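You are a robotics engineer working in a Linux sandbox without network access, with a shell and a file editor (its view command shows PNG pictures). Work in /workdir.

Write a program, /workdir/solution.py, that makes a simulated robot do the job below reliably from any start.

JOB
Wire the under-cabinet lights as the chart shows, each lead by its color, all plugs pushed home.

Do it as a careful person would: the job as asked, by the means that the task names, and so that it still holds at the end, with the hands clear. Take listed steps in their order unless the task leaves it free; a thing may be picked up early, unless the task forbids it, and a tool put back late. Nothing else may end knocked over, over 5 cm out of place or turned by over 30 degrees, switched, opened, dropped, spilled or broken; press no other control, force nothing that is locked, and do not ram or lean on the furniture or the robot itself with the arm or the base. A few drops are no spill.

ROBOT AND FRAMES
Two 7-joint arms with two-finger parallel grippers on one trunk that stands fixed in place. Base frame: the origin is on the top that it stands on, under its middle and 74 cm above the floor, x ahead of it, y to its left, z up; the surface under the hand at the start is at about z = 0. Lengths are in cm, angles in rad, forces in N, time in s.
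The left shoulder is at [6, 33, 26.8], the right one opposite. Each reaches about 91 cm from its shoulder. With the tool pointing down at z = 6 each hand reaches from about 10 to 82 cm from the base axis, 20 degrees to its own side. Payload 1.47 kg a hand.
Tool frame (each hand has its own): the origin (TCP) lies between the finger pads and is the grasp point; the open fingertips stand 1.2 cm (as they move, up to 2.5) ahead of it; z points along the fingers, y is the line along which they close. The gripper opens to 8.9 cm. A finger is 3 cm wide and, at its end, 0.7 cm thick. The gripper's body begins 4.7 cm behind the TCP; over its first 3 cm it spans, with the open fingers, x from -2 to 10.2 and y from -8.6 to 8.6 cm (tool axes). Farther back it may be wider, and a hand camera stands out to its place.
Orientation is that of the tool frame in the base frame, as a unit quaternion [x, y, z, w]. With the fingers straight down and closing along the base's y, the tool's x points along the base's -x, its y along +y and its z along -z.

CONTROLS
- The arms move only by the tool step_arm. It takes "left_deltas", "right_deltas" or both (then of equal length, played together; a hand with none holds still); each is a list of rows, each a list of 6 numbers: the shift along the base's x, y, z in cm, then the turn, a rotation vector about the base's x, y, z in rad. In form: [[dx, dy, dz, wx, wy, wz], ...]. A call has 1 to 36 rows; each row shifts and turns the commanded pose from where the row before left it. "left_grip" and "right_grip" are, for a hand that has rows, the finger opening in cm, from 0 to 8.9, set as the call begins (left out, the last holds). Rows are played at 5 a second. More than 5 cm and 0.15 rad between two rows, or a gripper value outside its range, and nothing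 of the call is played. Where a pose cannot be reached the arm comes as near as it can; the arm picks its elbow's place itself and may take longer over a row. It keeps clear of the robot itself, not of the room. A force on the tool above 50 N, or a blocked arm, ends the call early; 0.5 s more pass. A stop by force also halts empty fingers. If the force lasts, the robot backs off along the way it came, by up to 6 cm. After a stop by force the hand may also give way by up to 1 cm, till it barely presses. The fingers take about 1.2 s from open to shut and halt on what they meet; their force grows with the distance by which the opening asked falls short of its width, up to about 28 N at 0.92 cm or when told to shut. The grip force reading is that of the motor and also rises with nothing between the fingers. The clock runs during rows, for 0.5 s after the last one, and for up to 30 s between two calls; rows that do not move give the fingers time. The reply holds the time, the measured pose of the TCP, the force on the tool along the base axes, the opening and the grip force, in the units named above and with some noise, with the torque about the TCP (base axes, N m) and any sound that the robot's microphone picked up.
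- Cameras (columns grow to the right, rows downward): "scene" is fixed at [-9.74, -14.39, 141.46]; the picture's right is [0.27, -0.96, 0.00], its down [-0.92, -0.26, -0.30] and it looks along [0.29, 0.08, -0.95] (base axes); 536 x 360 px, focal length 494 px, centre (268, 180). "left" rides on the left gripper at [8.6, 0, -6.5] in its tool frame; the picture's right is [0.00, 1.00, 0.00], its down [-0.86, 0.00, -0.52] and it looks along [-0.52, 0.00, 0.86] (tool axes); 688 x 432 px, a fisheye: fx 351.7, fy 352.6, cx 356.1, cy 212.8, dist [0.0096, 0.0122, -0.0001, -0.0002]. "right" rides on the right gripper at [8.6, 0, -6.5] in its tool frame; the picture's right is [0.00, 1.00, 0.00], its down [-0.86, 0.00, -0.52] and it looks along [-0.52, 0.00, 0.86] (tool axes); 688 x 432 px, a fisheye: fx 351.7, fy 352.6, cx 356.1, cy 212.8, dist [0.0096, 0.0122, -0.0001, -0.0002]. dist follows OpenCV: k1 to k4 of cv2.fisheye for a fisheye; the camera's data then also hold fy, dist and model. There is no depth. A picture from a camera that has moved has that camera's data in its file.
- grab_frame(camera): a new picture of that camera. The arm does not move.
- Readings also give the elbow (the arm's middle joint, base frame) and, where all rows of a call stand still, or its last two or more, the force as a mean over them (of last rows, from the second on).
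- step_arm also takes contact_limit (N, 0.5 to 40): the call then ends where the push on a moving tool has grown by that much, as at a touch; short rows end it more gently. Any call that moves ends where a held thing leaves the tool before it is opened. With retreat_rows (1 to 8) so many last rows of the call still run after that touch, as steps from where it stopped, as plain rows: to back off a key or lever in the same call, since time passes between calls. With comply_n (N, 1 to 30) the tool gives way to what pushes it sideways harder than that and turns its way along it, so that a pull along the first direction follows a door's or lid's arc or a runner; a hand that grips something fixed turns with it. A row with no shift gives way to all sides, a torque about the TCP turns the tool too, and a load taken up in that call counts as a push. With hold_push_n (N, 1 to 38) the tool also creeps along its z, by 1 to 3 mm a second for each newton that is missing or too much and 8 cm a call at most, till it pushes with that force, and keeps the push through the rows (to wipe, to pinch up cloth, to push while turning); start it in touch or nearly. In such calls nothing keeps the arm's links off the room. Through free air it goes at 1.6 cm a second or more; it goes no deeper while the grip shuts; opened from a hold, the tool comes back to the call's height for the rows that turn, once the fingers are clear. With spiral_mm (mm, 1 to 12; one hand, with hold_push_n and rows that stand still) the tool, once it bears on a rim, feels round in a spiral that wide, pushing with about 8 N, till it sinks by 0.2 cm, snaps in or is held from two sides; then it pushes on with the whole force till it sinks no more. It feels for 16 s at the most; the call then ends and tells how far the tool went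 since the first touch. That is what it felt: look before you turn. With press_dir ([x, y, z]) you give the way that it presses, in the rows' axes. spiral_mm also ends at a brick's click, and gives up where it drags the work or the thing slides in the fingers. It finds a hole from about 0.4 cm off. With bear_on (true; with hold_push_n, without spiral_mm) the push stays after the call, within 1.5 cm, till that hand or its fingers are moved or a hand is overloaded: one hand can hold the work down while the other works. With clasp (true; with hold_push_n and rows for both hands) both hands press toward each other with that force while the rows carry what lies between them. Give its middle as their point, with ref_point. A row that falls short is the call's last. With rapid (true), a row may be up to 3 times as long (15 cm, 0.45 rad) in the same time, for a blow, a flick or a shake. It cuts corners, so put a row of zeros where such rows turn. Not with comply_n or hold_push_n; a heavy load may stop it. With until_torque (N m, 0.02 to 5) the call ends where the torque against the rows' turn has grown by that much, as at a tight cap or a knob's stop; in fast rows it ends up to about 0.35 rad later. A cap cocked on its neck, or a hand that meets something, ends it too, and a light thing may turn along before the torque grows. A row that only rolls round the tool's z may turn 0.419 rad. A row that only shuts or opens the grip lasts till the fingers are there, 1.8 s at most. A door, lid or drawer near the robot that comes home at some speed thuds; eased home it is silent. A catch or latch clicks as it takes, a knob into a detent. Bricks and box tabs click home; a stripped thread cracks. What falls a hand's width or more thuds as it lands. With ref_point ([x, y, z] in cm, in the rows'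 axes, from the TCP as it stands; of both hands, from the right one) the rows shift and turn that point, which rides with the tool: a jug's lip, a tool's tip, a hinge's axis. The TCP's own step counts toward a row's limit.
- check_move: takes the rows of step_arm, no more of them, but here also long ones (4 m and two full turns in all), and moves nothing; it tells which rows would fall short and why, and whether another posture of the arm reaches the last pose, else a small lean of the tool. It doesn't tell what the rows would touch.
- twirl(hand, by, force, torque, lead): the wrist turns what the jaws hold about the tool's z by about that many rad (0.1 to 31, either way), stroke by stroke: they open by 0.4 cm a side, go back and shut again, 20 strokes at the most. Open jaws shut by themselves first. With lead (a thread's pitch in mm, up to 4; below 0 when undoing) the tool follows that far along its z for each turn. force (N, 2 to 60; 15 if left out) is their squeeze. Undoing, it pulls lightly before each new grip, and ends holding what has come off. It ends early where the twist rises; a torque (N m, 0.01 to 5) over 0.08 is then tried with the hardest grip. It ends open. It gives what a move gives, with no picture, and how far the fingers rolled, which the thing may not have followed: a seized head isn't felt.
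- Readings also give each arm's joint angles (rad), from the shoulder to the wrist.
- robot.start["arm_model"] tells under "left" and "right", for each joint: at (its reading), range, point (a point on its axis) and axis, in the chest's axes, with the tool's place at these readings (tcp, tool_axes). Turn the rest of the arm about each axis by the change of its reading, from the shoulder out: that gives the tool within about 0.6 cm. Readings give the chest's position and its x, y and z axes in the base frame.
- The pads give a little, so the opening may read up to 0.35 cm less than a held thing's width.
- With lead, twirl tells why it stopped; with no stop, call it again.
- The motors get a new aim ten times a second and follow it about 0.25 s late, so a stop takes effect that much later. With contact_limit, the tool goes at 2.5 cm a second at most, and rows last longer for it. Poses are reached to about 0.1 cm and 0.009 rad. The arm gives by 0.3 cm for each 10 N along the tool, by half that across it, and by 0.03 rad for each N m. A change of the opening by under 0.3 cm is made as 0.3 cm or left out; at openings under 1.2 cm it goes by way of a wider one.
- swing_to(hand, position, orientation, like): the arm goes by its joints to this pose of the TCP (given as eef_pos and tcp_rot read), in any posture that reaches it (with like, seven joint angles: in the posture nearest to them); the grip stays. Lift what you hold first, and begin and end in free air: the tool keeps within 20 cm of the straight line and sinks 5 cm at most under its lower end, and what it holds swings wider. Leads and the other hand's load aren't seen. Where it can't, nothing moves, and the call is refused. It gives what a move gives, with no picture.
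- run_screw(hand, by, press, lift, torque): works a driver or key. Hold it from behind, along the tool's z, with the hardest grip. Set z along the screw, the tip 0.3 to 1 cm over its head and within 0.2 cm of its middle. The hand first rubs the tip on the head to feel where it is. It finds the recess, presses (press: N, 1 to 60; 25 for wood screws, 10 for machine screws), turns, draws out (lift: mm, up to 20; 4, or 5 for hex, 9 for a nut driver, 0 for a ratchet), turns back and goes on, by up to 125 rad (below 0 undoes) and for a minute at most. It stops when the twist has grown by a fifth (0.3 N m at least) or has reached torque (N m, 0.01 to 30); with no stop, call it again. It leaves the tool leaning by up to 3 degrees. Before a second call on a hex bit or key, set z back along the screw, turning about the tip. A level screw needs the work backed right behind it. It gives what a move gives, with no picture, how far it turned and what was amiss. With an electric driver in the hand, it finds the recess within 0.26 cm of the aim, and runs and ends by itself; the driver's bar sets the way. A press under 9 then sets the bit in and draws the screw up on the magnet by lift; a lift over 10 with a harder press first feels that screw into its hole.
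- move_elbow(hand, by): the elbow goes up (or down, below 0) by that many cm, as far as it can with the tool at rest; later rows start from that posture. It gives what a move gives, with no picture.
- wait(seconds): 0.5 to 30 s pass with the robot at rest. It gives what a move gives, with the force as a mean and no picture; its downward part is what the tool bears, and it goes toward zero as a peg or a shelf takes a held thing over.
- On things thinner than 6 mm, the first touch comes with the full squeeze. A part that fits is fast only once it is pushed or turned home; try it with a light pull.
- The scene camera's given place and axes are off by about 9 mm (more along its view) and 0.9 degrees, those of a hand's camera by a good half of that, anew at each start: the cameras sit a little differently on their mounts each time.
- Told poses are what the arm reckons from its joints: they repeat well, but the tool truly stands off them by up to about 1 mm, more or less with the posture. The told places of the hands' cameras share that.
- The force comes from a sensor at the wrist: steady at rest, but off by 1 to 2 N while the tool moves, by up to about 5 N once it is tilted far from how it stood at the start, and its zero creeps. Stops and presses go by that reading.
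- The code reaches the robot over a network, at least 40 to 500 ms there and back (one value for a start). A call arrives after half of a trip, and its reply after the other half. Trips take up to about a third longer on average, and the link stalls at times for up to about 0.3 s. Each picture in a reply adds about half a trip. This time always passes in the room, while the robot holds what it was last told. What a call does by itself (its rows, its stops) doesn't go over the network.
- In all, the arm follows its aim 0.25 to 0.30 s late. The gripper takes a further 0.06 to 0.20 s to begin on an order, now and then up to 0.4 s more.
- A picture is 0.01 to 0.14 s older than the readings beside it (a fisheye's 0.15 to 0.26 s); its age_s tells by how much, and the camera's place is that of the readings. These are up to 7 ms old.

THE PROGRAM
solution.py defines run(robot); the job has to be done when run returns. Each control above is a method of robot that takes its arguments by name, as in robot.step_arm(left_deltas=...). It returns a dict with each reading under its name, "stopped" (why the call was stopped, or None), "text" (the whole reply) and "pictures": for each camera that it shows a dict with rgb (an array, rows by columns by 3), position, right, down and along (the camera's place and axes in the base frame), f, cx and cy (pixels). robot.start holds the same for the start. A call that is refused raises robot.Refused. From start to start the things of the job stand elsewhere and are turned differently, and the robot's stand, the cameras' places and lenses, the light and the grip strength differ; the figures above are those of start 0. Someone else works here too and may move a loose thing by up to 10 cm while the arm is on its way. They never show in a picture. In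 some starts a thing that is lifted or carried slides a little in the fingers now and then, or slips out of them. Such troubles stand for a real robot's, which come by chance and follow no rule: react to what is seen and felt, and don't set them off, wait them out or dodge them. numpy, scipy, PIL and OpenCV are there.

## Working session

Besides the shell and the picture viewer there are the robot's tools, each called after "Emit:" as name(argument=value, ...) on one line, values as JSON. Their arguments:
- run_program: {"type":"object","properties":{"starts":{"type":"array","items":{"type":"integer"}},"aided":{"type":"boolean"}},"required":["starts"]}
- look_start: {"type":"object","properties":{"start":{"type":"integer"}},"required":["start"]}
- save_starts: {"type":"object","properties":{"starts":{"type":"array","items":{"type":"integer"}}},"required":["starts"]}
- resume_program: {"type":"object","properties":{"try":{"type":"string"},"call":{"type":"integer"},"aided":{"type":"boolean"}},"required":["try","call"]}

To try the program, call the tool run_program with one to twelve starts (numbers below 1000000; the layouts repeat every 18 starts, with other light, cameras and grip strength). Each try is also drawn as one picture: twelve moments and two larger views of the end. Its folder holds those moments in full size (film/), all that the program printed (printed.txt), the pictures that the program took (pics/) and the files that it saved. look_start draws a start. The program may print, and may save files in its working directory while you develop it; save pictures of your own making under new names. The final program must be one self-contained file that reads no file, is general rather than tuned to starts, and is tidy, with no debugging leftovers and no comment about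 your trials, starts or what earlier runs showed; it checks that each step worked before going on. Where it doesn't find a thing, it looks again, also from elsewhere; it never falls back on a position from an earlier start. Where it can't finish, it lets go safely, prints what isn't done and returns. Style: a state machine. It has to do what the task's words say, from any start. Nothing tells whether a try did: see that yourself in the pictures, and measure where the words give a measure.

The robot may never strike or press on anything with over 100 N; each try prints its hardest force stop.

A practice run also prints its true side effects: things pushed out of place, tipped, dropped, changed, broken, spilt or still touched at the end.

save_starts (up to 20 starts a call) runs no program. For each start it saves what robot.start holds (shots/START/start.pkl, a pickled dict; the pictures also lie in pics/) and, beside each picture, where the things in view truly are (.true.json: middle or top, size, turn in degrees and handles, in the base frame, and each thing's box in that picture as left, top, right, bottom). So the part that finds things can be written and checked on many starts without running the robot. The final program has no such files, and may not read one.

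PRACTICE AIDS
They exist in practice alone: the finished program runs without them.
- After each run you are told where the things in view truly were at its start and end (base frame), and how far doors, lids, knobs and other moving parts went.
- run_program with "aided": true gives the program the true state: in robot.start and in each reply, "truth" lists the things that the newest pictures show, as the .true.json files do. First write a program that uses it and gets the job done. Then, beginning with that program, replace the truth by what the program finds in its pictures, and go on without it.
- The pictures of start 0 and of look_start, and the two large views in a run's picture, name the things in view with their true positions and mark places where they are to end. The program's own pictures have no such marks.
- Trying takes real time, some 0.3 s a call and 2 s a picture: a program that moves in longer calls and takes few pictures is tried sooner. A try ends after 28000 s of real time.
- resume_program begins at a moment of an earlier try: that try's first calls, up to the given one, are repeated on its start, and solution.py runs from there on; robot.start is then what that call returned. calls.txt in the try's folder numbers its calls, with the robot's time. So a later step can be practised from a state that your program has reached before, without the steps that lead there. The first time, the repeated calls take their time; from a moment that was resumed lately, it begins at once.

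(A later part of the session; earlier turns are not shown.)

View /workdir/dev/hands0.png

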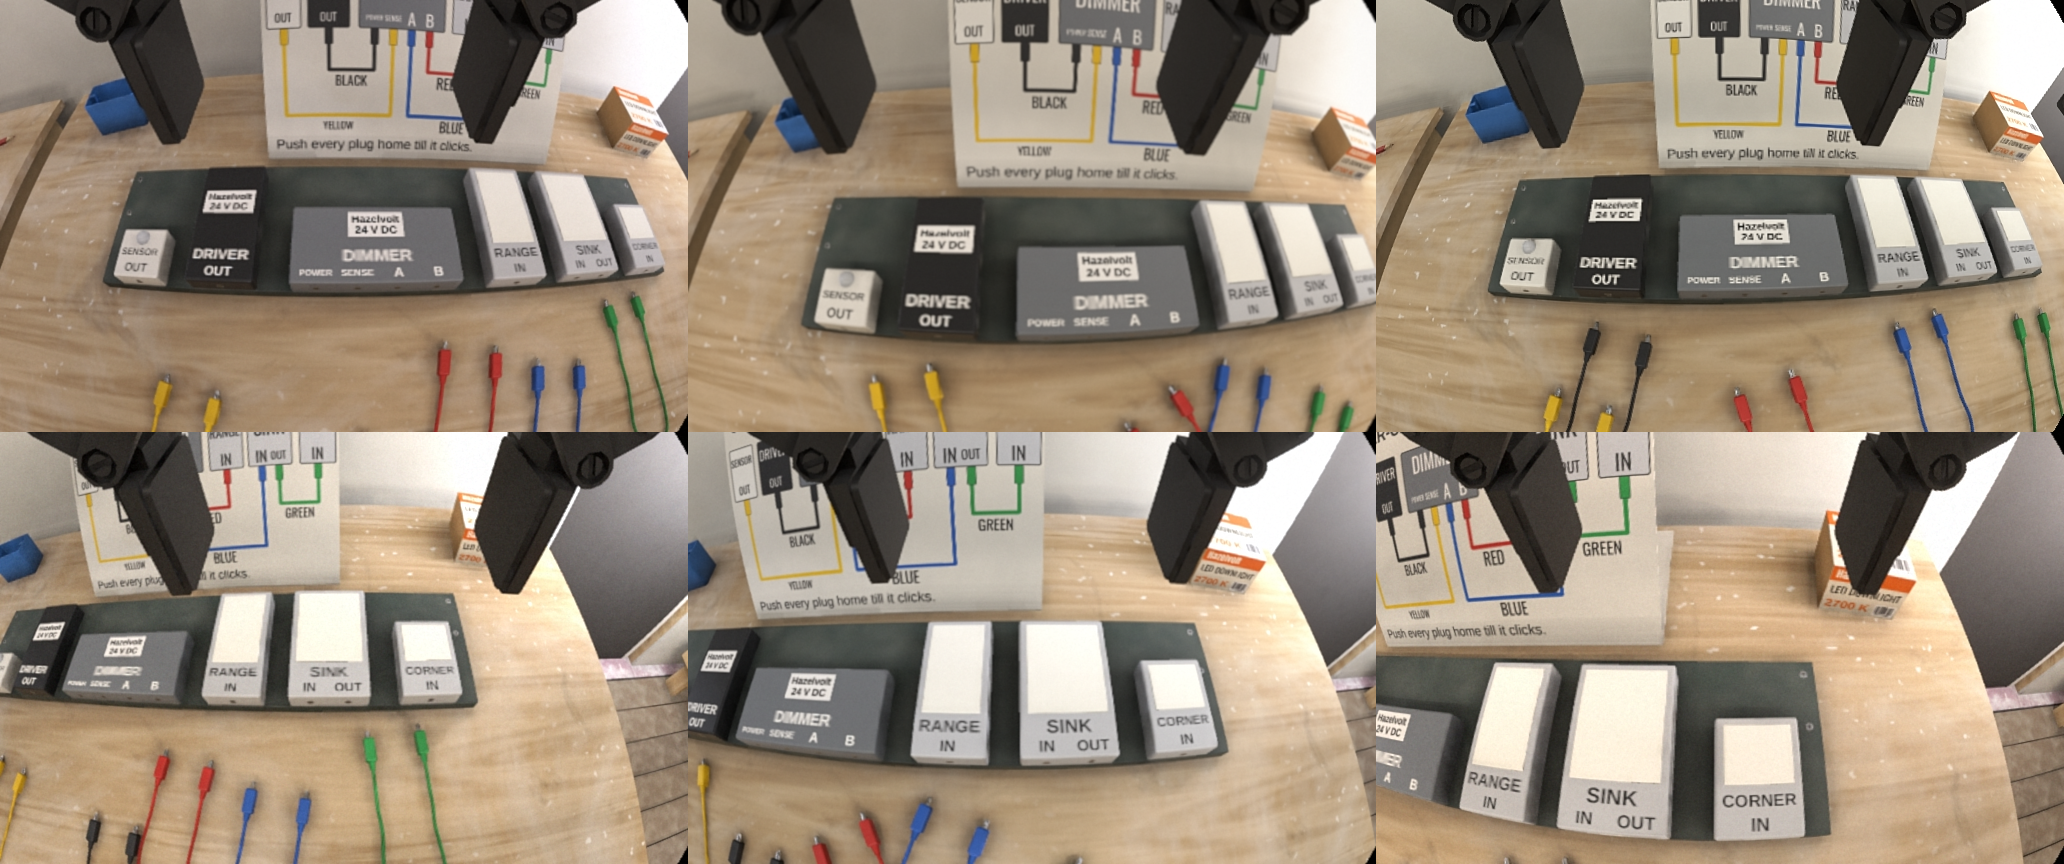

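Emit:
look_start(start=1)

```text
time_s: 0.0
left_eef_pos: [43.09, 16.93, 30.6]
left_tcp_rot: [0.0, 1.0, 0.0, 0.0]
left_contact_force: [0.0, 0.0, 0.0]
left_moment: [0.0, 0.0, 0.0]
left_finger_gap: 8.87
left_grip_force: 0.0
left_joint angles: [0.693, -0.264, -0.25, 2.082, -0.066, 1.316, -2.674]
left_elbow: [4.7, 35.7, 56.42]
right_eef_pos: [43.84, -14.66, 28.09]
right_tcp_rot: [-0.002, 1.0, 0.0, 0.0]
right_contact_force: [0.0, 0.0, 0.0]
right_moment: [0.0, 0.0, 0.0]
right_finger_gap: 8.87
right_grip_force: 0.1
right_joint angles: [1.456, -0.325, -0.887, 2.087, -0.262, 1.272, -2.471]
right_elbow: [9.29, -39.6, 55.6]
chest position: [-0.02, -0.01, 26.81]
chest axes: [[1.0, -0.0002, 0.0], [0.0002, 1.0, 0.0], [0.0, 0.0, 1.0]]
pictures: runs/002_start1/pics/000_scene.png, runs/002_start1/pics/000_right.png, runs/002_start1/pics/000_left.png
```

```bash
cd /workdir; cat > solution.py <<'EOF'
import numpy as np, pickle
from scipy.spatial.transform import Rotation as Rot

DOWN = Rot.from_quat([0, 1, 0, 0])

def run(robot):
    st = robot.start
    log = []
    def pose(h):
        return np.array(st[h + '_eef_pos']), Rot.from_quat(st[h + '_tcp_rot'])
    def go(h, p, R, grip=None, **kw):
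        nonlocal st
        p0, R0 = pose(h)
        d = np.array(p) - p0
        w = (R * R0.inv()).as_rotvec()
        n = int(max(1, np.ceil(np.linalg.norm(d) / 2.5), np.ceil(np.linalg.norm(w) / 0.1)))
        rows = [list(d / n) + list(w / n)] * n + [[0] * 6] * 2
        a = {h + '_deltas': rows}
        if grip is not None: a[h + '_grip'] = grip
        st = robot.step_arm(**a, **kw)
        print(st['text'])
        print(list(st.keys()), list(st.get('pictures', {}).keys()))
    def snap(h, name):
        r = robot.grab_frame(camera=h)
        print(name, list(r.keys()), r['text'])
        log.append((name, h, r['pictures'][h], pose(h)[0], pose(h)[1].as_quat()))
    pitch = lambda a: Rot.from_rotvec([0, -a, 0]) * DOWN
    go('right', [35, -40, 33], DOWN)
    go('left', [25, 10, 28], DOWN); snap('left', 'a')
    go('left', [22, 0, 25], pitch(-0.4)); snap('left', 'b')
    go('left', [38, 0, 12], DOWN); snap('left', 'c')
    go('left', [39, 0, 5], DOWN, grip=1.2); snap('left', 'd')
    go('left', [36, 0, 6], pitch(0.4), grip=0.0); snap('left', 'e')
    go('left', [36, 16, 6], pitch(0.4), grip=8.9); snap('left', 'f')
    go('left', [45, 0, 25], pitch(0.5), grip=8.9); snap('left', 'g')
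    pickle.dump(log, open('log.pkl', 'wb'))
EOF
```

```text
(no output)
```

Emit:
run_program(starts=[0], aided=true)

```text
start 0: the program ran to its end; ended at 19 s after 15 calls; force stops 0; side effects: none; picture: runs/003_start0/film.png
truly, at the start (base frame, cm): yellow lead middle [18.8, 20.0, 0.3]; yellow plug middle [30.6, 20.7, 0.6], turned -101.0 degrees; yellow plug middle [29.4, 14.8, 0.6], turned -101.0 degrees; black lead middle [14.0, -2.3, 0.3]; black plug middle [25.7, -0.5, 0.6], turned -96.0 degrees; black plug middle [25.1, -6.4, 0.6], turned -96.0 degrees; red lead middle [23.0, -10.3, 0.3]; red plug middle [34.7, -9.1, 0.6], turned -99.0 degrees; red plug middle [33.8, -15.0, 0.6], turned -99.0 degrees; blue lead middle [19.9, -21.6, 0.3]; blue plug middle [31.7, -20.3, 0.6], turned -98.0 degrees; blue plug middle [30.8, -26.2, 0.6], turned -98.0 degrees; green lead middle [26.6, -37.7, 0.3]; green plug middle [37.6, -33.5, 0.6], turned -84.0 degrees; green plug middle [38.3, -39.5, 0.6], turned -84.0 degrees; wiring chart middle [71.8, -9.5, 13.3], turned -90.0 degrees
truly, at the end (base frame, cm): yellow lead middle [18.8, 20.0, 0.3]; yellow plug middle [30.6, 20.7, 0.6], turned -101.0 degrees; yellow plug middle [29.4, 14.8, 0.6], turned -101.0 degrees; black lead middle [14.0, -2.3, 0.3]; black plug middle [25.7, -0.5, 0.6], turned -96.0 degrees; black plug middle [25.1, -6.4, 0.6], turned -96.0 degrees; red lead middle [23.0, -10.3, 0.3]; red plug middle [34.7, -9.1, 0.6], turned -99.0 degrees; red plug middle [33.8, -15.0, 0.6], turned -99.0 degrees; blue lead middle [19.9, -21.6, 0.3]; blue plug middle [31.7, -20.3, 0.6], turned -98.0 degrees; blue plug middle [30.8, -26.2, 0.6], turned -98.0 degrees; green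 lead middle [26.6, -37.7, 0.3]; green plug middle [37.6, -33.5, 0.6], turned -84.0 degrees; green plug middle [38.3, -39.5, 0.6], turned -84.0 degrees; wiring chart middle [71.8, -9.5, 13.3], turned -90.0 degrees
s: [-1.264, 0.897, 1.726, 2.812, -1.66, 1.014, -1.396]
left_elbow: [17.71, 52.8, 45.68]
right_eef_pos: [34.98, -39.96, 32.93]
right_tcp_rot: [-0.001, 1.0, -0.001, 0.0]
right_contact_force: [0.0, -0.1, -0.3]
right_mean force: [0.07, -0.19, -0.35]
right_moment: [0.02, 0.0, 0.0]
right_finger_gap: 8.87
right_grip_force: 0.0
right_joint angles: [1.103, -1.075, -0.738, 2.238, -0.653, 1.791, -2.615]
right_elbow: [-1.59, -55.9, 44.2]
left joints allow a turn about the tool's z of: [1.571, -4.538]
chest position: [-0.0, 0.01, 26.78]
chest axes: [[1.0, 0.0, 0.0], [0.0, 1.0, 0.0], [0.0, 0.0, 1.0]]
['stopped', 'text', 'time_s', 'left_eef_pos', 'left_tcp_rot', 'left_contact_force', 'left_mean force', 'left_moment', 'left_finger_gap', 'left_grip_force', 'left_joint angles', 'left_elbow', 'right_eef_pos', 'right_tcp_rot', 'right_contact_force', 'right_mean force', 'right_moment', 'right_finger_gap', 'right_grip_force', 'right_joint angles', 'right_elbow', "left joints allow a turn about the tool's z of", 'chest position', 'chest axes', 'truth', 'pictures'] []
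f ['stopped', 'text', 'taken', 'truth', 'pictures'] taken
time_s: 18.9
left_eef_pos: [45.01, -0.05, 25.07]
left_tcp_rot: [-0.002, 0.969, -0.001, 0.245]
left_contact_force: [-0.2, 0.3, 0.2]
left_mean force: [-0.04, 0.04, 0.39]
left_moment: [0.0, 0.02, 0.0]
left_finger_gap: 8.84
left_grip_force: 0.1
left_joint angles: [-0.728, 0.681, 1.831, 2.133, -1.203, 1.241, -1.583]
left_elbow: [22.41, 40.8, 50.42]
right_eef_pos: [34.97, -39.98, 32.92]
right_tcp_rot: [-0.001, 1.0, -0.001, 0.0]
right_contact_force: [0.0, -0.1, -0.4]
right_mean force: [0.07, -0.09, -0.26]
right_moment: [0.02, -0.01, 0.0]
right_finger_gap: 8.87
right_grip_force: 0.1
right_joint angles: [1.101, -1.075, -0.738, 2.238, -0.653, 1.791, -2.615]
right_elbow: [-1.69, -55.91, 44.19]
left joints allow a turn about the tool's z of: [1.396, -4.887]
chest position: [-0.0, 0.01, 26.78]
chest axes: [[1.0, 0.0, 0.0], [0.0, 1.0, 0.0], [0.0, 0.0, 1.0]]
['stopped', 'text', 'time_s', 'left_eef_pos', 'left_tcp_rot', 'left_contact_force', 'left_mean force', 'left_moment', 'left_finger_gap', 'left_grip_force', 'left_joint angles', 'left_elbow', 'right_eef_pos', 'right_tcp_rot', 'right_contact_force', 'right_mean force', 'right_moment', 'right_finger_gap', 'right_grip_force', 'right_joint angles', 'right_elbow', "left joints allow a turn about the tool's z of", 'chest position', 'chest axes', 'truth', 'pictures'] []
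g ['stopped', 'text', 'taken', 'truth', 'pictures'] taken
```

```bash
cd /workdir; ls -R runs/003_start0; cat runs/003_start0/calls.txt; grep -E "left_eef|left_tcp|left_joint|left_finger|left_elbow|stopped" runs/003_start0/printed.txt
```

```text
runs/003_start0:
calls.txt
film
film.png
log.pkl
pics
printed.txt
solution.py

runs/003_start0/film:
00_0s.png
01_0s.png
02_6s.png
03_6s.png
04_6s.png
05_13s.png
06_13s.png
07_19s.png
08_19s.png
09_19s.png
10_19s.png
11_19s.png

runs/003_start0/pics:
000_left.json
000_left.png
000_right.json
000_right.png
000_scene.json
000_scene.png
003_left.json
003_left.png
006_left.json
006_left.png
008_left.json
008_left.png
010_left.json
010_left.png
013_left.json
013_left.png
015_left.json
015_left.png
018_left.json
018_left.png
1 1.8 s step_arm
2 4.2 s step_arm
3 4.3 s grab_frame
4 6.4 s step_arm
5 6.4 s grab_frame
6 9.3 s step_arm
7 9.3 s grab_frame
8 11.0 s step_arm
9 11.0 s grab_frame
10 13.1 s step_arm
11 13.1 s grab_frame
12 15.6 s step_arm
13 15.6 s grab_frame
14 18.9 s step_arm
15 19.0 s grab_frame
left_eef_pos: [39.08, 2.78, 30.87]
left_tcp_rot: [0.0, 1.0, -0.001, 0.0]
left_finger_gap: 8.87
left_joint angles: [-0.621, 0.948, 1.976, 1.855, -0.853, 1.714, -1.721]
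left_elbow: [27.18, 42.21, 45.61]
['stopped', 'text', 'time_s', 'left_eef_pos', 'left_tcp_rot', 'left_contact_force', 'left_mean force', 'left_moment', 'left_finger_gap', 'left_grip_force', 'left_joint angles', 'left_elbow', 'right_eef_pos', 'right_tcp_rot', 'right_contact_force', 'right_mean force', 'right_moment', 'right_finger_gap', 'right_grip_force', 'right_joint angles', 'right_elbow', "right joints allow a turn about the tool's z of", 'chest position', 'chest axes', 'truth', 'pictures'] []
left_eef_pos: [25.02, 10.03, 27.98]
left_tcp_rot: [0.0, 1.0, -0.001, 0.0]
left_finger_gap: 8.87
left_joint angles: [-0.941, 1.145, 2.332, 2.377, -0.73, 1.707, -1.47]
left_elbow: [23.91, 51.1, 42.18]
['stopped', 'text', 'time_s', 'left_eef_pos', 'left_tcp_rot', 'left_contact_force', 'left_mean force', 'left_moment', 'left_finger_gap', 'left_grip_force', 'left_joint angles', 'left_elbow', 'right_eef_pos', 'right_tcp_rot', 'right_contact_force', 'right_mean force', 'right_moment', 'right_finger_gap', 'right_grip_force', 'right_joint angles', 'right_elbow', "left joints allow a turn about the tool's z of", 'chest position', 'chest axes', 'truth', 'pictures'] []
a ['stopped', 'text', 'taken', 'truth', 'pictures'] taken
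left_eef_pos: [22.07, -0.05, 25.0]
left_tcp_rot: [0.0, 0.98, 0.002, -0.199]
left_finger_gap: 8.87
left_joint angles: [-0.567, 1.059, 1.943, 2.136, -0.55, 1.541, -1.478]
left_elbow: [29.4, 42.12, 42.79]
['stopped', 'text', 'time_s', 'left_eef_pos', 'left_tcp_rot', 'left_contact_force', 'left_mean force', 'left_moment', 'left_finger_gap', 'left_grip_force', 'left_joint angles', 'left_elbow', 'right_eef_pos', 'right_tcp_rot', 'right_contact_force', 'right_mean force', 'right_moment', 'right_finger_gap', 'right_grip_force', 'right_joint angles', 'right_elbow', "left joints allow a turn about the tool's z of", 'chest position', 'chest axes', 'truth', 'pictures'] []
b ['stopped', 'text', 'taken', 'truth', 'pictures'] taken
left_eef_pos: [37.96, 0.04, 12.08]
left_tcp_rot: [0.0, 1.0, -0.001, 0.0]
left_finger_gap: 8.87
left_joint angles: [-0.548, 1.012, 1.599, 2.15, -1.077, 1.297, -1.6]
left_elbow: [29.92, 41.39, 42.49]
['stopped', 'text', 'time_s', 'left_eef_pos', 'left_tcp_rot', 'left_contact_force', 'left_mean force', 'left_moment', 'left_finger_gap', 'left_grip_force', 'left_joint angles', 'left_elbow', 'right_eef_pos', 'right_tcp_rot', 'right_contact_force', 'right_mean force', 'right_moment', 'right_finger_gap', 'right_grip_force', 'right_joint angles', 'right_elbow', "left joints allow a turn about the tool's z of", 'chest position', 'chest axes', 'truth', 'pictures'] []
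c ['stopped', 'text', 'taken', 'truth', 'pictures'] taken
left_eef_pos: [38.99, 0.06, 4.94]
left_tcp_rot: [0.0, 1.0, -0.001, -0.001]
left_finger_gap: 1.21
left_joint angles: [-0.478, 1.075, 1.415, 2.155, -1.216, 1.183, -1.574]
left_elbow: [31.61, 40.4, 40.0]
['stopped', 'text', 'time_s', 'left_eef_pos', 'left_tcp_rot', 'left_contact_force', 'left_mean force', 'left_moment', 'left_finger_gap', 'left_grip_force', 'left_joint angles', 'left_elbow', 'right_eef_pos', 'right_tcp_rot', 'right_contact_force', 'right_mean force', 'right_moment', 'right_finger_gap', 'right_grip_force', 'right_joint angles', 'right_elbow', "left joints allow a turn about the tool's z of", 'chest position', 'chest axes', 'truth', 'pictures'] []
d ['stopped', 'text', 'taken', 'truth', 'pictures'] taken
left_eef_pos: [35.97, -0.03, 6.0]
left_tcp_rot: [0.0, 0.98, -0.002, 0.199]
left_finger_gap: 0.0
left_joint angles: [-0.464, 0.857, 1.464, 2.412, -1.546, 1.121, -1.152]
left_elbow: [28.51, 38.4, 45.49]
['stopped', 'text', 'time_s', 'left_eef_pos', 'left_tcp_rot', 'left_contact_force', 'left_mean force', 'left_moment', 'left_finger_gap', 'left_grip_force', 'left_joint angles', 'left_elbow', 'right_eef_pos', 'right_tcp_rot', 'right_contact_force', 'right_mean force', 'right_moment', 'right_finger_gap', 'right_grip_force', 'right_joint angles', 'right_elbow', "left joints allow a turn about the tool's z of", 'chest position', 'chest axes', 'truth', 'pictures'] []
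e ['stopped', 'text', 'taken', 'truth', 'pictures'] taken
left_eef_pos: [35.95, 16.02, 6.02]
left_tcp_rot: [0.0, 0.98, 0.004, 0.2]
left_finger_gap: 8.84
left_joint angles: [-1.264, 0.897, 1.726, 2.812, -1.66, 1.014, -1.396]
left_elbow: [17.71, 52.8, 45.68]
['stopped', 'text', 'time_s', 'left_eef_pos', 'left_tcp_rot', 'left_contact_force', 'left_mean force', 'left_moment', 'left_finger_gap', 'left_grip_force', 'left_joint angles', 'left_elbow', 'right_eef_pos', 'right_tcp_rot', 'right_contact_force', 'right_mean force', 'right_moment', 'right_finger_gap', 'right_grip_force', 'right_joint angles', 'right_elbow', "left joints allow a turn about the tool's z of", 'chest position', 'chest axes', 'truth', 'pictures'] []
f ['stopped', 'text', 'taken', 'truth', 'pictures'] taken
left_eef_pos: [45.01, -0.05, 25.07]
left_tcp_rot: [-0.002, 0.969, -0.001, 0.245]
left_finger_gap: 8.84
left_joint angles: [-0.728, 0.681, 1.831, 2.133, -1.203, 1.241, -1.583]
left_elbow: [22.41, 40.8, 50.42]
['stopped', 'text', 'time_s', 'left_eef_pos', 'left_tcp_rot', 'left_contact_force', 'left_mean force', 'left_moment', 'left_finger_gap', 'left_grip_force', 'left_joint angles', 'left_elbow', 'right_eef_pos', 'right_tcp_rot', 'right_contact_force', 'right_mean force', 'right_moment', 'right_finger_gap', 'right_grip_force', 'right_joint angles', 'right_elbow', "left joints allow a turn about the tool's z of", 'chest position', 'chest axes', 'truth', 'pictures'] []
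g ['stopped', 'text', 'taken', 'truth', 'pictures'] taken
```

View /workdir/runs/003_start0/film.png

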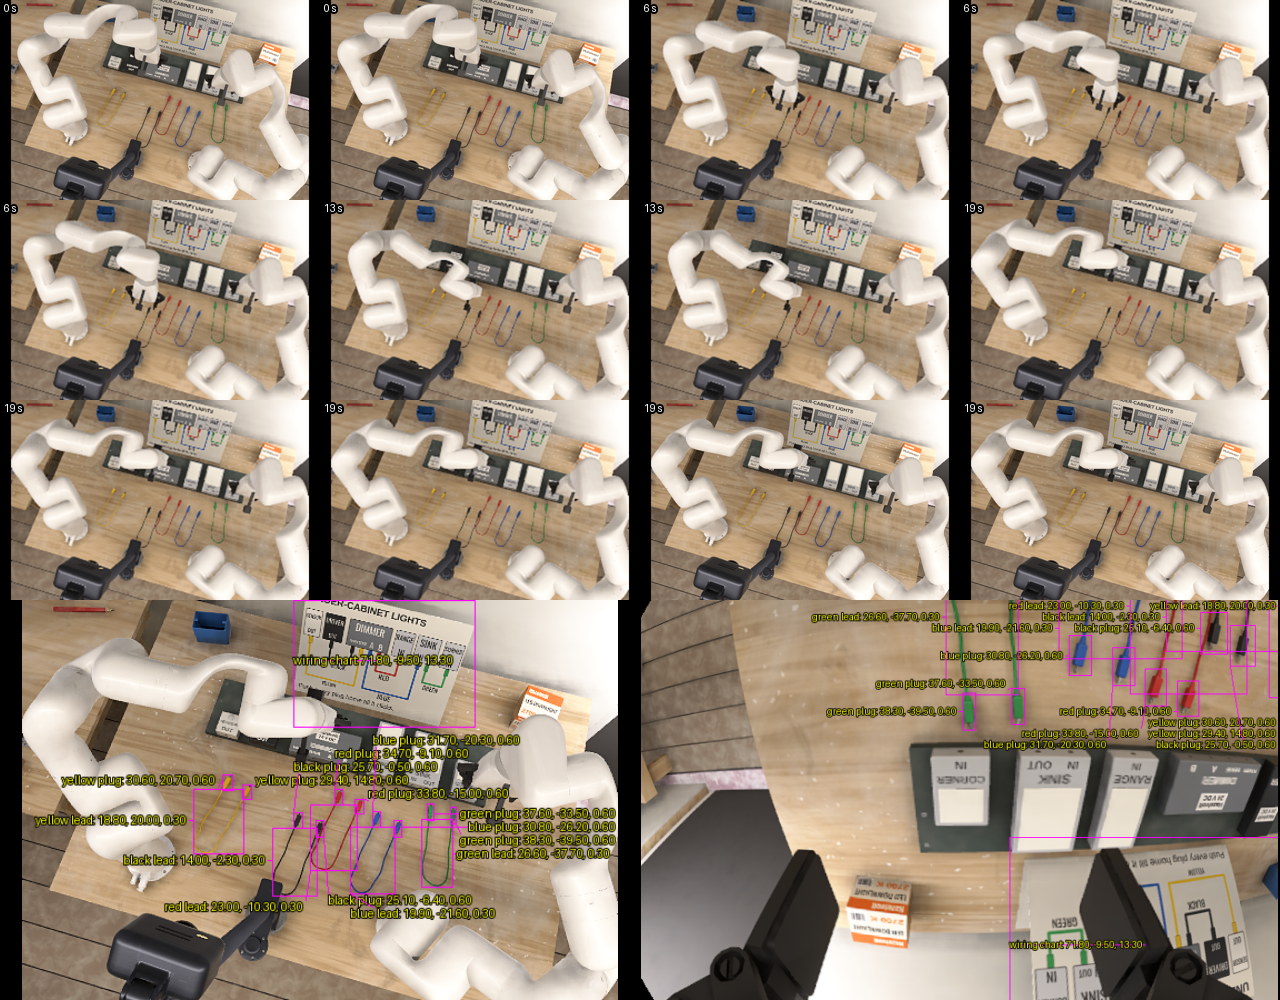

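```bash
cd /workdir; cat > dev/mont.py <<'EOF'
import sys, cv2, numpy as np
def mont(ims, cols=3, out='dev/m.png', labels=None):
    h=max(i.shape[0] for i in ims); w=max(i.shape[1] for i in ims)
    rows=(len(ims)+cols-1)//cols
    M=np.zeros((rows*h,cols*w,3),np.uint8)
    for k,i in enumerate(ims):
        if i.ndim==2: i=np.dstack([i]*3)
        r,c=divmod(k,cols)
        M[r*h:r*h+i.shape[0],c*w:c*w+i.shape[1]]=i
        if labels: cv2.putText(M,str(labels[k]),(c*w+3,r*h+14),0,0.5,(0,255,255),1)
    cv2.imwrite(out,M)
if __name__=='__main__':
    fs=sys.argv[2:]
    mont([np.ascontiguousarray(cv2.imread(f)[::-1,::-1]) for f in fs],int(sys.argv[1]),labels=[f.split('/')[-1] for f in fs])
EOF
python3 dev/mont.py 3 runs/003_start0/pics/0{03,06,08,10,13,15,18}_left.png
```

```text
(no output)
```

View /workdir/dev/m.png

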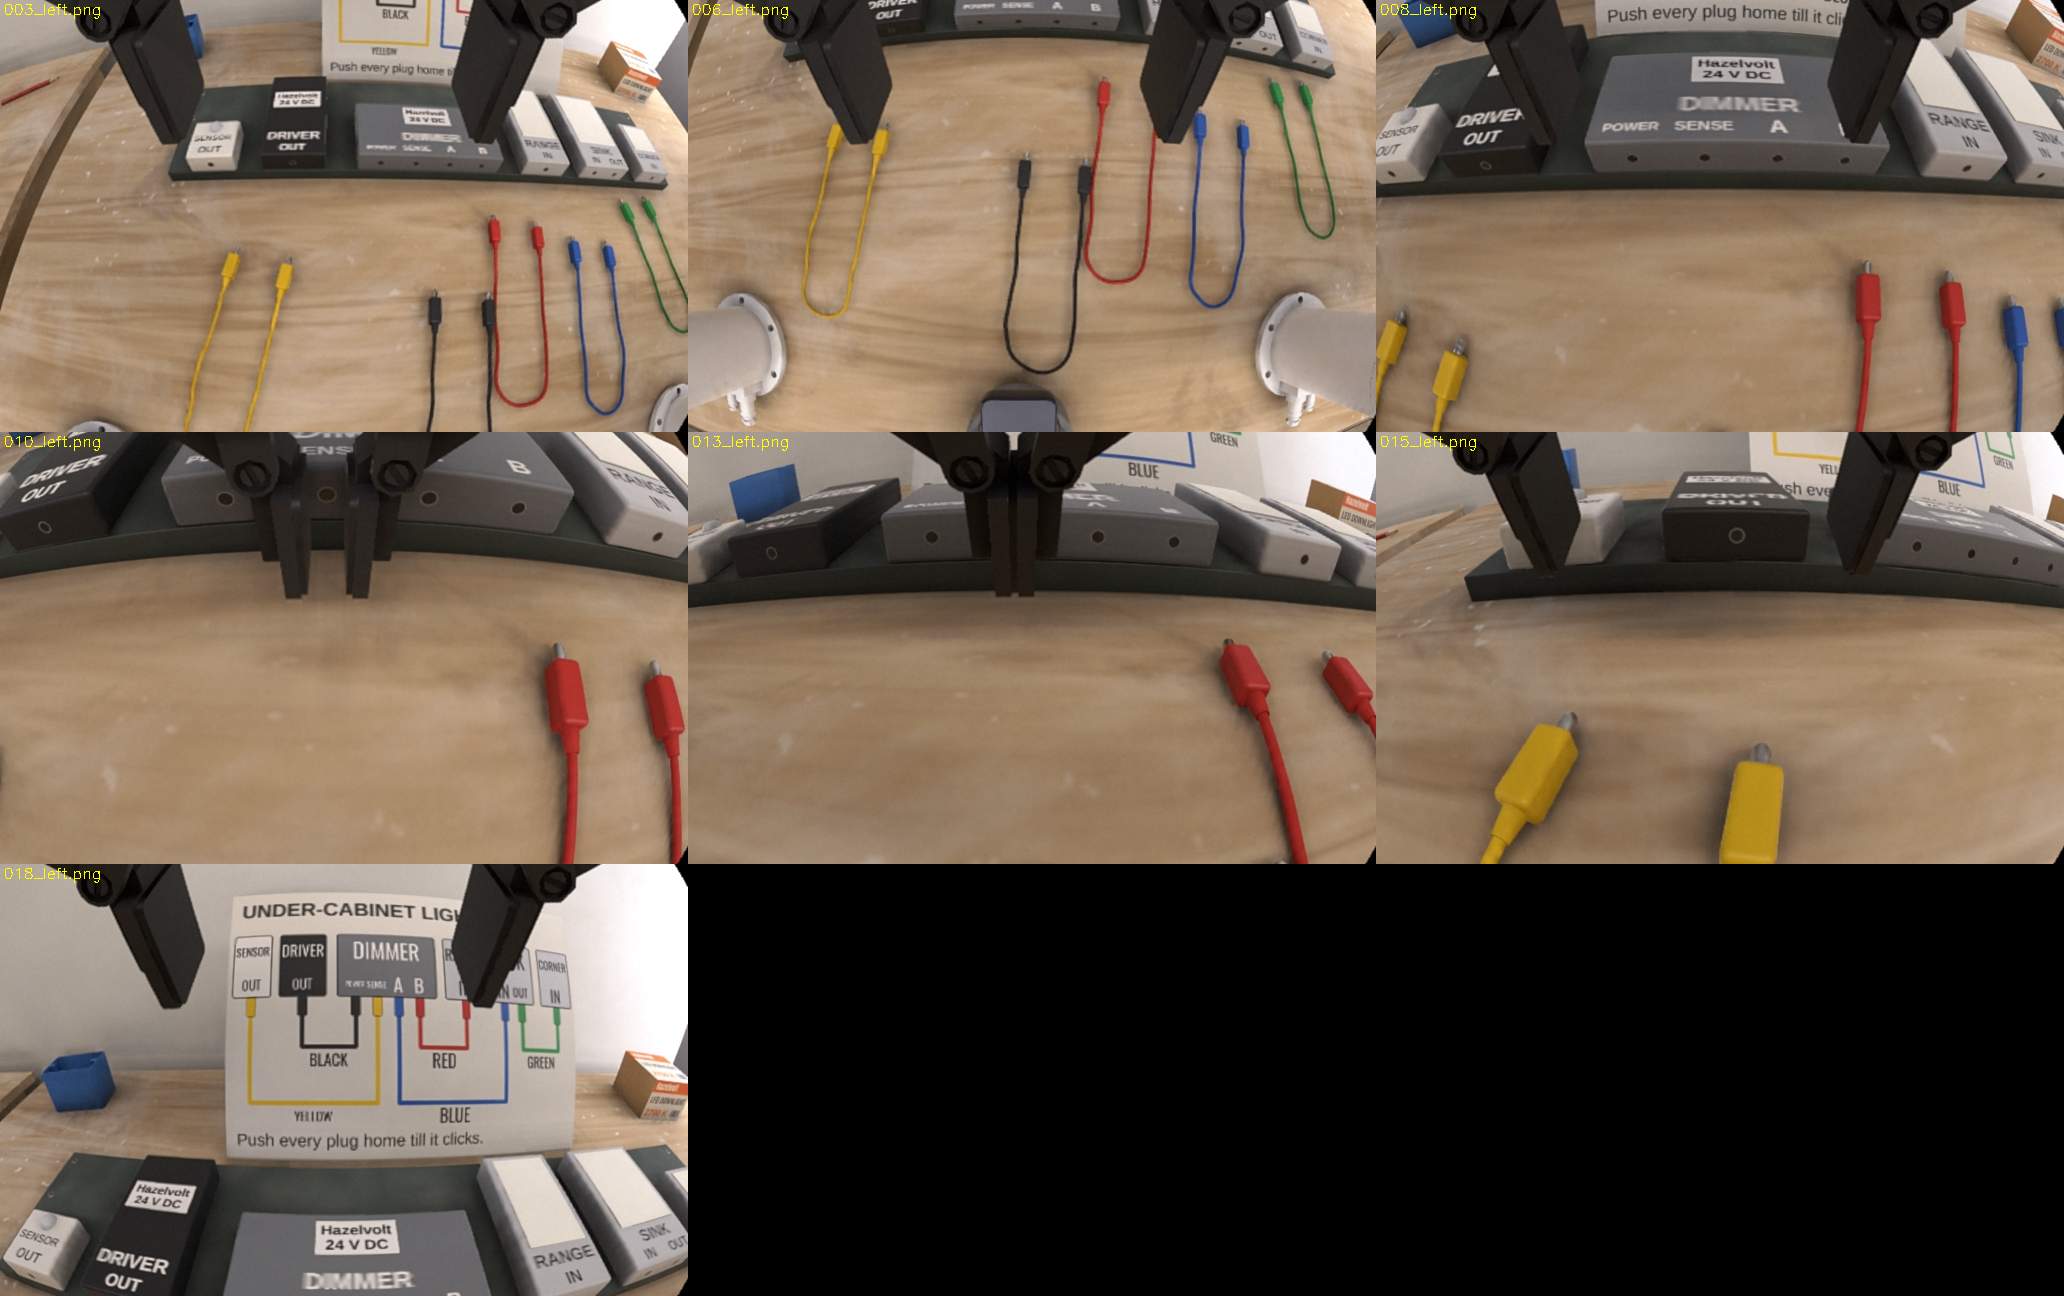

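```bash
cd /workdir; cat > dev/cam0.py <<'EOF'
import numpy as np, cv2
class Cam:
    def __init__(s,p):
        s.rgb=p['rgb']; s.c=np.array(p['position'],float)
        R=np.array([p['right'],p['down'],p['along']],float).T
        u,_,v=np.linalg.svd(R); s.R=u@v
        s.fx=p['f']; s.fy=p.get('fy',p['f']); s.cx=p['cx']; s.cy=p['cy']; s.k=p.get('dist'); s.fish=p.get('model')=='fisheye'
    def proj(s,P):
        q=(np.asarray(P,float)-s.c)@s.R
        if not s.fish: return np.stack([s.fx*q[...,0]/q[...,2]+s.cx,s.fy*q[...,1]/q[...,2]+s.cy],-1)
        r=np.hypot(q[...,0],q[...,1])+1e-12; t=np.arctan2(r,q[...,2]); t2=t*t; k=s.k
        d=t*(1+t2*(k[0]+t2*(k[1]+t2*(k[2]+t2*k[3]))))/r
        return np.stack([s.fx*q[...,0]*d+s.cx,s.fy*q[...,1]*d+s.cy],-1)
    def warp(s,P):
        uv=s.proj(P).astype(np.float32)
        return cv2.remap(s.rgb,uv[...,0],uv[...,1],cv2.INTER_CUBIC)
EOF
python3 - <<'EOF'
import sys; sys.path.insert(0,'dev')
from cam0 import *; from mont import mont
import pickle
ims=[]
for i in range(18):
    d=pickle.load(open(f'shots/{i}/start.pkl','rb'))
    xs=np.arange(64,38,-0.125); ys=np.arange(62,-58,-0.125)
    X,Y=np.meshgrid(xs,ys,indexing='ij'); P=np.dstack([X,Y,np.full_like(X,4.2)])
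    L=Cam(d['pictures']['left']); R=Cam(d['pictures']['right'])
    m=(L.c[1]+R.c[1])/2
    im=np.where((Y>m)[...,None],L.warp(P),R.warp(P))[...,::-1].copy()
    for y in range(-50,61,10): cv2.line(im,(int((62-y)*8),198),(int((62-y)*8),208),(255,0,255) if y else (0,0,255),1)
    for x in (40,45,50,55,60): cv2.line(im,(0,(64-x)*8),(20,(64-x)*8),(255,0,255),1)
    ims.append(im)
    print(i,[ (round(p['f'],1),p['cx'],p['cy'],list(p.get('dist',[]))) for p in (d['pictures']['left'],d['pictures']['right'])][0], d['pictures']['scene']['f'])
mont(ims[:12],2,labels=list(range(18)))
EOF
```

```text
0 (351.7, 356.1, 212.8, [np.float64(0.0096), np.float64(0.0122), np.float64(-0.0001), np.float64(-0.0002)]) 494.5
1 (351.7, 356.1, 212.8, [np.float64(0.0096), np.float64(0.0122), np.float64(-0.0001), np.float64(-0.0002)]) 494.5
2 (351.7, 356.1, 212.8, [np.float64(0.0096), np.float64(0.0122), np.float64(-0.0001), np.float64(-0.0002)]) 494.5
3 (351.7, 356.1, 212.8, [np.float64(0.0096), np.float64(0.0122), np.float64(-0.0001), np.float64(-0.0002)]) 494.5
4 (351.7, 356.1, 212.8, [np.float64(0.0096), np.float64(0.0122), np.float64(-0.0001), np.float64(-0.0002)]) 494.5
5 (351.7, 356.1, 212.8, [np.float64(0.0096), np.float64(0.0122), np.float64(-0.0001), np.float64(-0.0002)]) 421.0
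6 (351.7, 356.1, 212.8, [np.float64(0.0096), np.float64(0.0122), np.float64(-0.0001), np.float64(-0.0002)]) 494.5
7 (351.7, 356.1, 212.8, [np.float64(0.0096), np.float64(0.0122), np.float64(-0.0001), np.float64(-0.0002)]) 494.5
8 (351.7, 356.1, 212.8, [np.float64(0.0096), np.float64(0.0122), np.float64(-0.0001), np.float64(-0.0002)]) 383.7
9 (351.7, 356.1, 212.8, [np.float64(0.0096), np.float64(0.0122), np.float64(-0.0001), np.float64(-0.0002)]) 494.5
10 (351.7, 356.1, 212.8, [np.float64(0.0096), np.float64(0.0122), np.float64(-0.0001), np.float64(-0.0002)]) 435.2
11 (351.7, 356.1, 212.8, [np.float64(0.0096), np.float64(0.0122), np.float64(-0.0001), np.float64(-0.0002)]) 428.9
12 (351.7, 356.1, 212.8, [np.float64(0.0096), np.float64(0.0122), np.float64(-0.0001), np.float64(-0.0002)]) 494.5
13 (351.7, 356.1, 212.8, [np.float64(0.0096), np.float64(0.0122), np.float64(-0.0001), np.float64(-0.0002)]) 443.8
14 (351.7, 356.1, 212.8, [np.float64(0.0096), np.float64(0.0122), np.float64(-0.0001), np.float64(-0.0002)]) 494.5
15 (351.7, 356.1, 212.8, [np.float64(0.0096), np.float64(0.0122), np.float64(-0.0001), np.float64(-0.0002)]) 394.3
16 (351.7, 356.1, 212.8, [np.float64(0.0096), np.float64(0.0122), np.float64(-0.0001), np.float64(-0.0002)]) 494.5
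17 (351.7, 356.1, 212.8, [np.float64(0.0096), np.float64(0.0122), np.float64(-0.0001), np.float64(-0.0002)]) 494.5
```

View /workdir/dev/m.png

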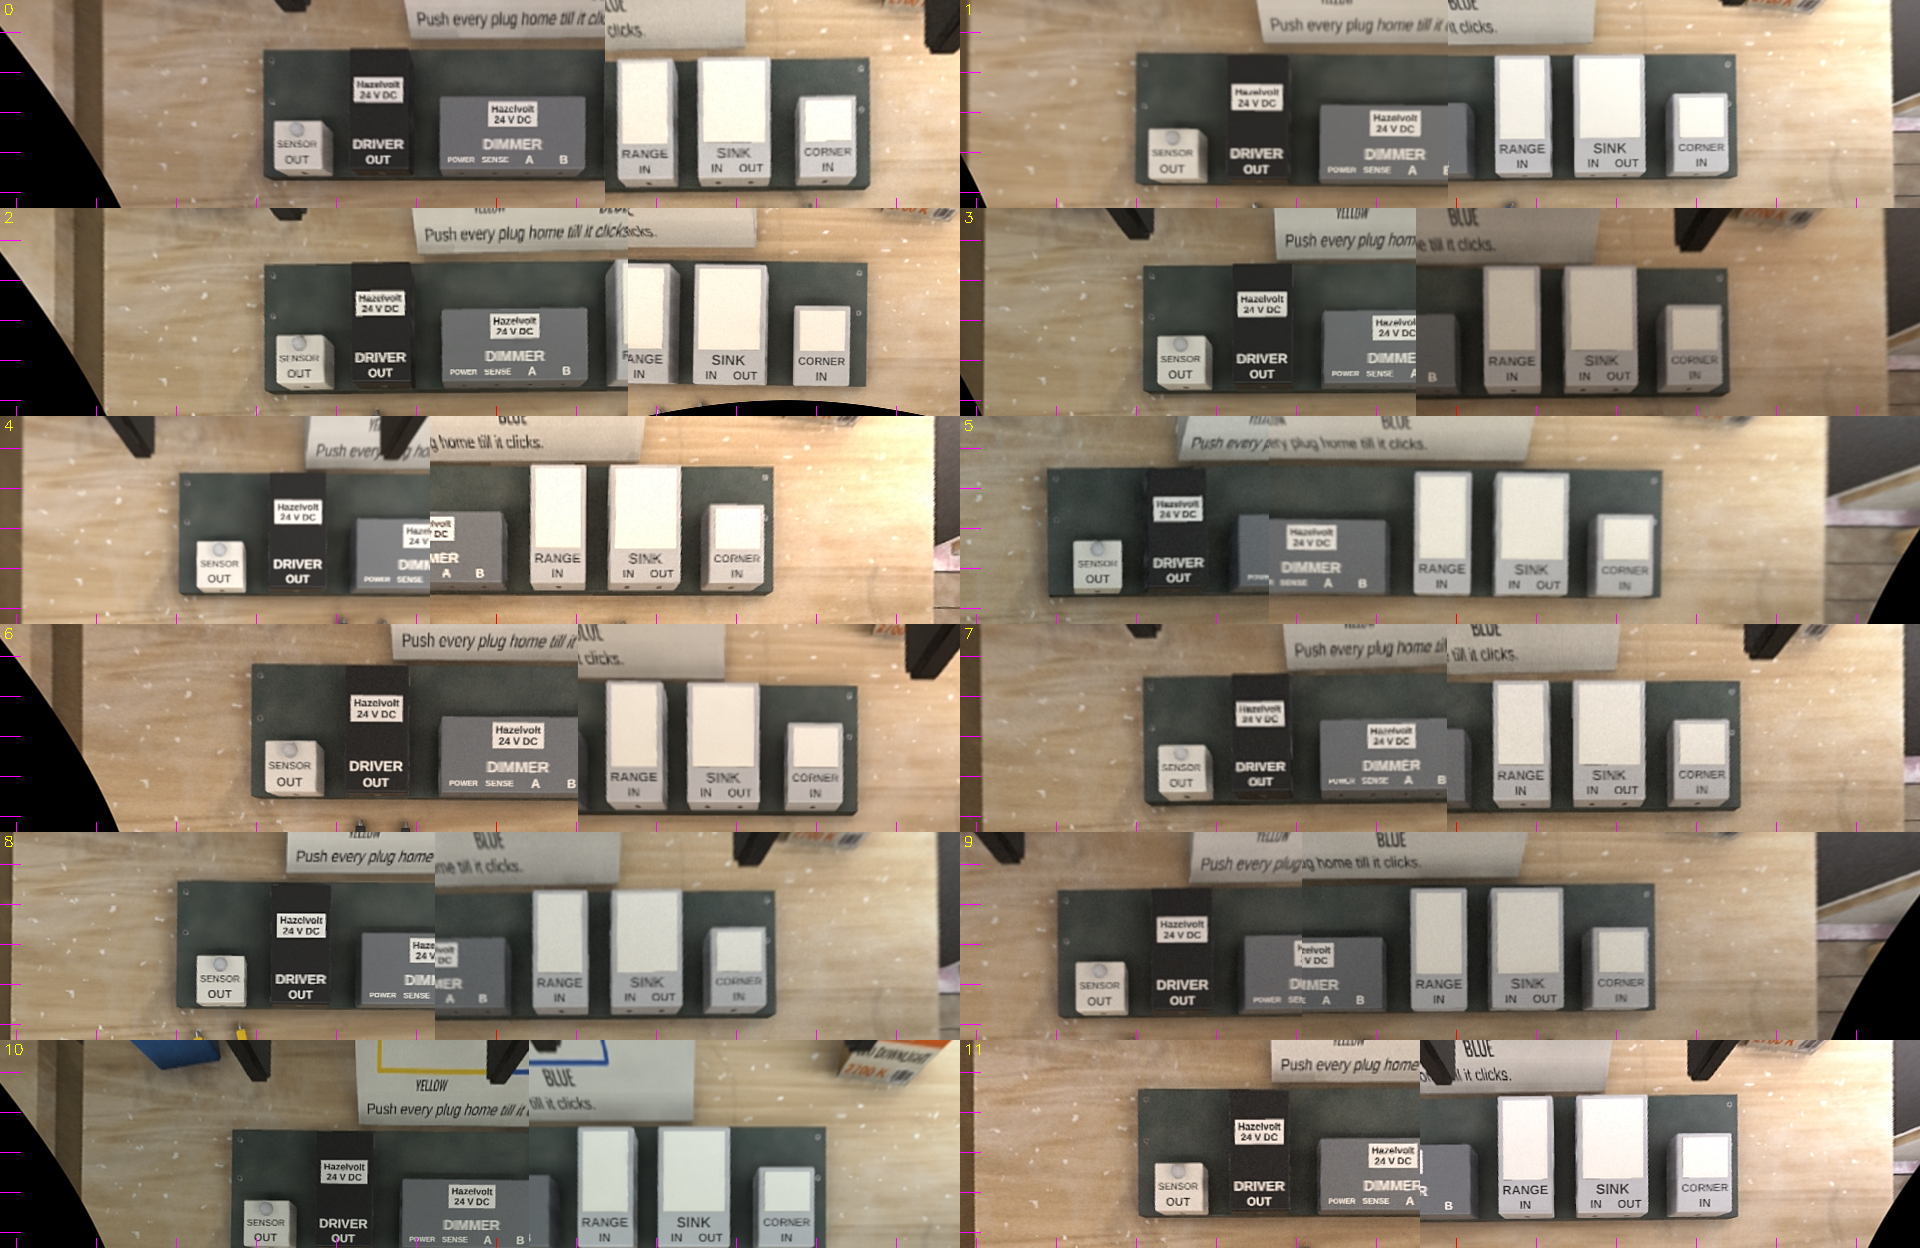

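```bash
cd /workdir; cat > dev/base0.py <<'EOF'
import numpy as np, pickle, cv2
from scipy.spatial.transform import Rotation as Rot

DOWN = Rot.from_quat([0, 1, 0, 0])
MOUNT = np.array([8.6, 0, -6.5])
ALONG = np.array([-0.516, 0, 0.8566])
def att(yaw=0, pitch=0, roll=0):
    return Rot.from_euler('ZYX', [yaw, -pitch, roll]) * DOWN

class Rig:
    def __init__(s, robot):
        s.r = robot; s.st = robot.start; s.log = []
    def pose(s, h):
        return np.array(s.st[h + '_eef_pos']), Rot.from_quat(s.st[h + '_tcp_rot'])
    def go(s, goals, grip=None, step=3.0, rest=2, **kw):
        n = 1; D = {}
        for h, (p, R) in goals.items():
            p0, R0 = s.pose(h)
            d = np.array(p) - p0; w = (R * R0.inv()).as_rotvec()
            D[h] = np.r_[d, w]
            n = int(max(n, np.ceil(np.linalg.norm(d) / step), np.ceil(np.linalg.norm(w) / 0.12)))
        a = {h + '_deltas': [list(D[h] / n)] * n + [[0] * 6] * rest for h in D}
        if grip is not None:
            for h in D: a[h + '_grip'] = grip
        s.st = s.r.step_arm(**a, **kw)
        for h, (p, R) in goals.items():
            p1, R1 = s.pose(h)
            e = np.linalg.norm(p1 - p); er = (R * R1.inv()).magnitude()
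            if e > 0.3 or er > 0.02 or s.st['stopped']: print('short', h, np.round(p, 2), p1, round(er, 3), s.st['stopped'])
        return s.st
    def show(s, h, tag=''):
        st = s.st
        print(tag, st['time_s'], st[h + '_eef_pos'], 'F', st.get(h + '_mean force', st[h + '_contact_force']), 'M', st[h + '_moment'], 'gap', st[h + '_finger_gap'], st[h + '_grip_force'], 'stop', st['stopped'],
              [l for l in st['text'].split('\n') if not l.startswith(('left', 'right', 'chest', 'time_s'))])
    def snap(s, h, name):
        r = s.r.grab_frame(camera=h)
        s.log.append(dict(name=name, hand=h, pic=r['pictures'][h], pos=s.pose(h)[0], quat=s.pose(h)[1].as_quat(), truth=r.get('truth'), gap=s.st[h+'_finger_gap'], joints=s.st[h+'_joint angles']))
        return s.log[-1]
    def save(s):
        pickle.dump(s.log, open('log.pkl', 'wb'))
EOF
cat dev/base0.py - > solution.py <<'EOF'

def run(robot):
    g = Rig(robot)
    ch = [t for t in robot.start['truth'] if 'chart' in t['name']]
    print(type(robot.start['truth']), robot.start['truth'][:2])
    H = ('left', 'right'); S = dict(left=1, right=-1)
    g.go({h: ([36, 20 * S[h], 30], att()) for h in H})
    for h in H: e = g.snap(h, 'over')
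    ch += [t for t in e['truth'] if 'chart' in t['name']]
    xf, yc = ch[0]['centre'][0] - 28, ch[0]['centre'][1]
    for k, (yaw, pitch, roll, dist) in enumerate([(0, 0, 0, 32), (0.6, -0.1, 0, 27), (0, -0.4, 0, 30), (-0.6, -0.1, 0, 27), (0, 0, -0.35, 28), (0, 0.3, 0, 27), (0, 0, 0.35, 28)]):
        R = att(yaw, pitch, roll)
        g.go({h: (np.array([xf, yc + 20 * S[h], 2]) - R.apply(dist * ALONG + MOUNT), R) for h in H})
        for h in H: g.snap(h, f'cal{k}')
    R = att(0, 0.25)
    for k, dy in enumerate((0, -12, -20, 12)):
        g.go({'left': ([xf - 8, yc + 22 + dy, 8], R), 'right': ([xf - 8, yc - 18 + dy if dy < 12 else yc - 6, 8], R)})
        for h in H: g.snap(h, f'sock{k}')
    R = att(0, -0.35)
    g.go({h: ([27, yc + 20 * S[h], 24], R) for h in H})
    for h in H: g.snap(h, 'leads')
    g.go({'left': ([42, yc, 30], att(0, 0.55)), 'right': ([30, yc - 35, 28], att())})
    g.snap('left', 'chart')
    g.go({h: (g.pose(h)[0] * [0, 1, 0] + [30, 0, 22], att(0, -0.35)) for h in H}, grip=1.2)
    for h in H: g.snap(h, 'fingers')
    g.save()
EOF
```

```text
(no output)
```

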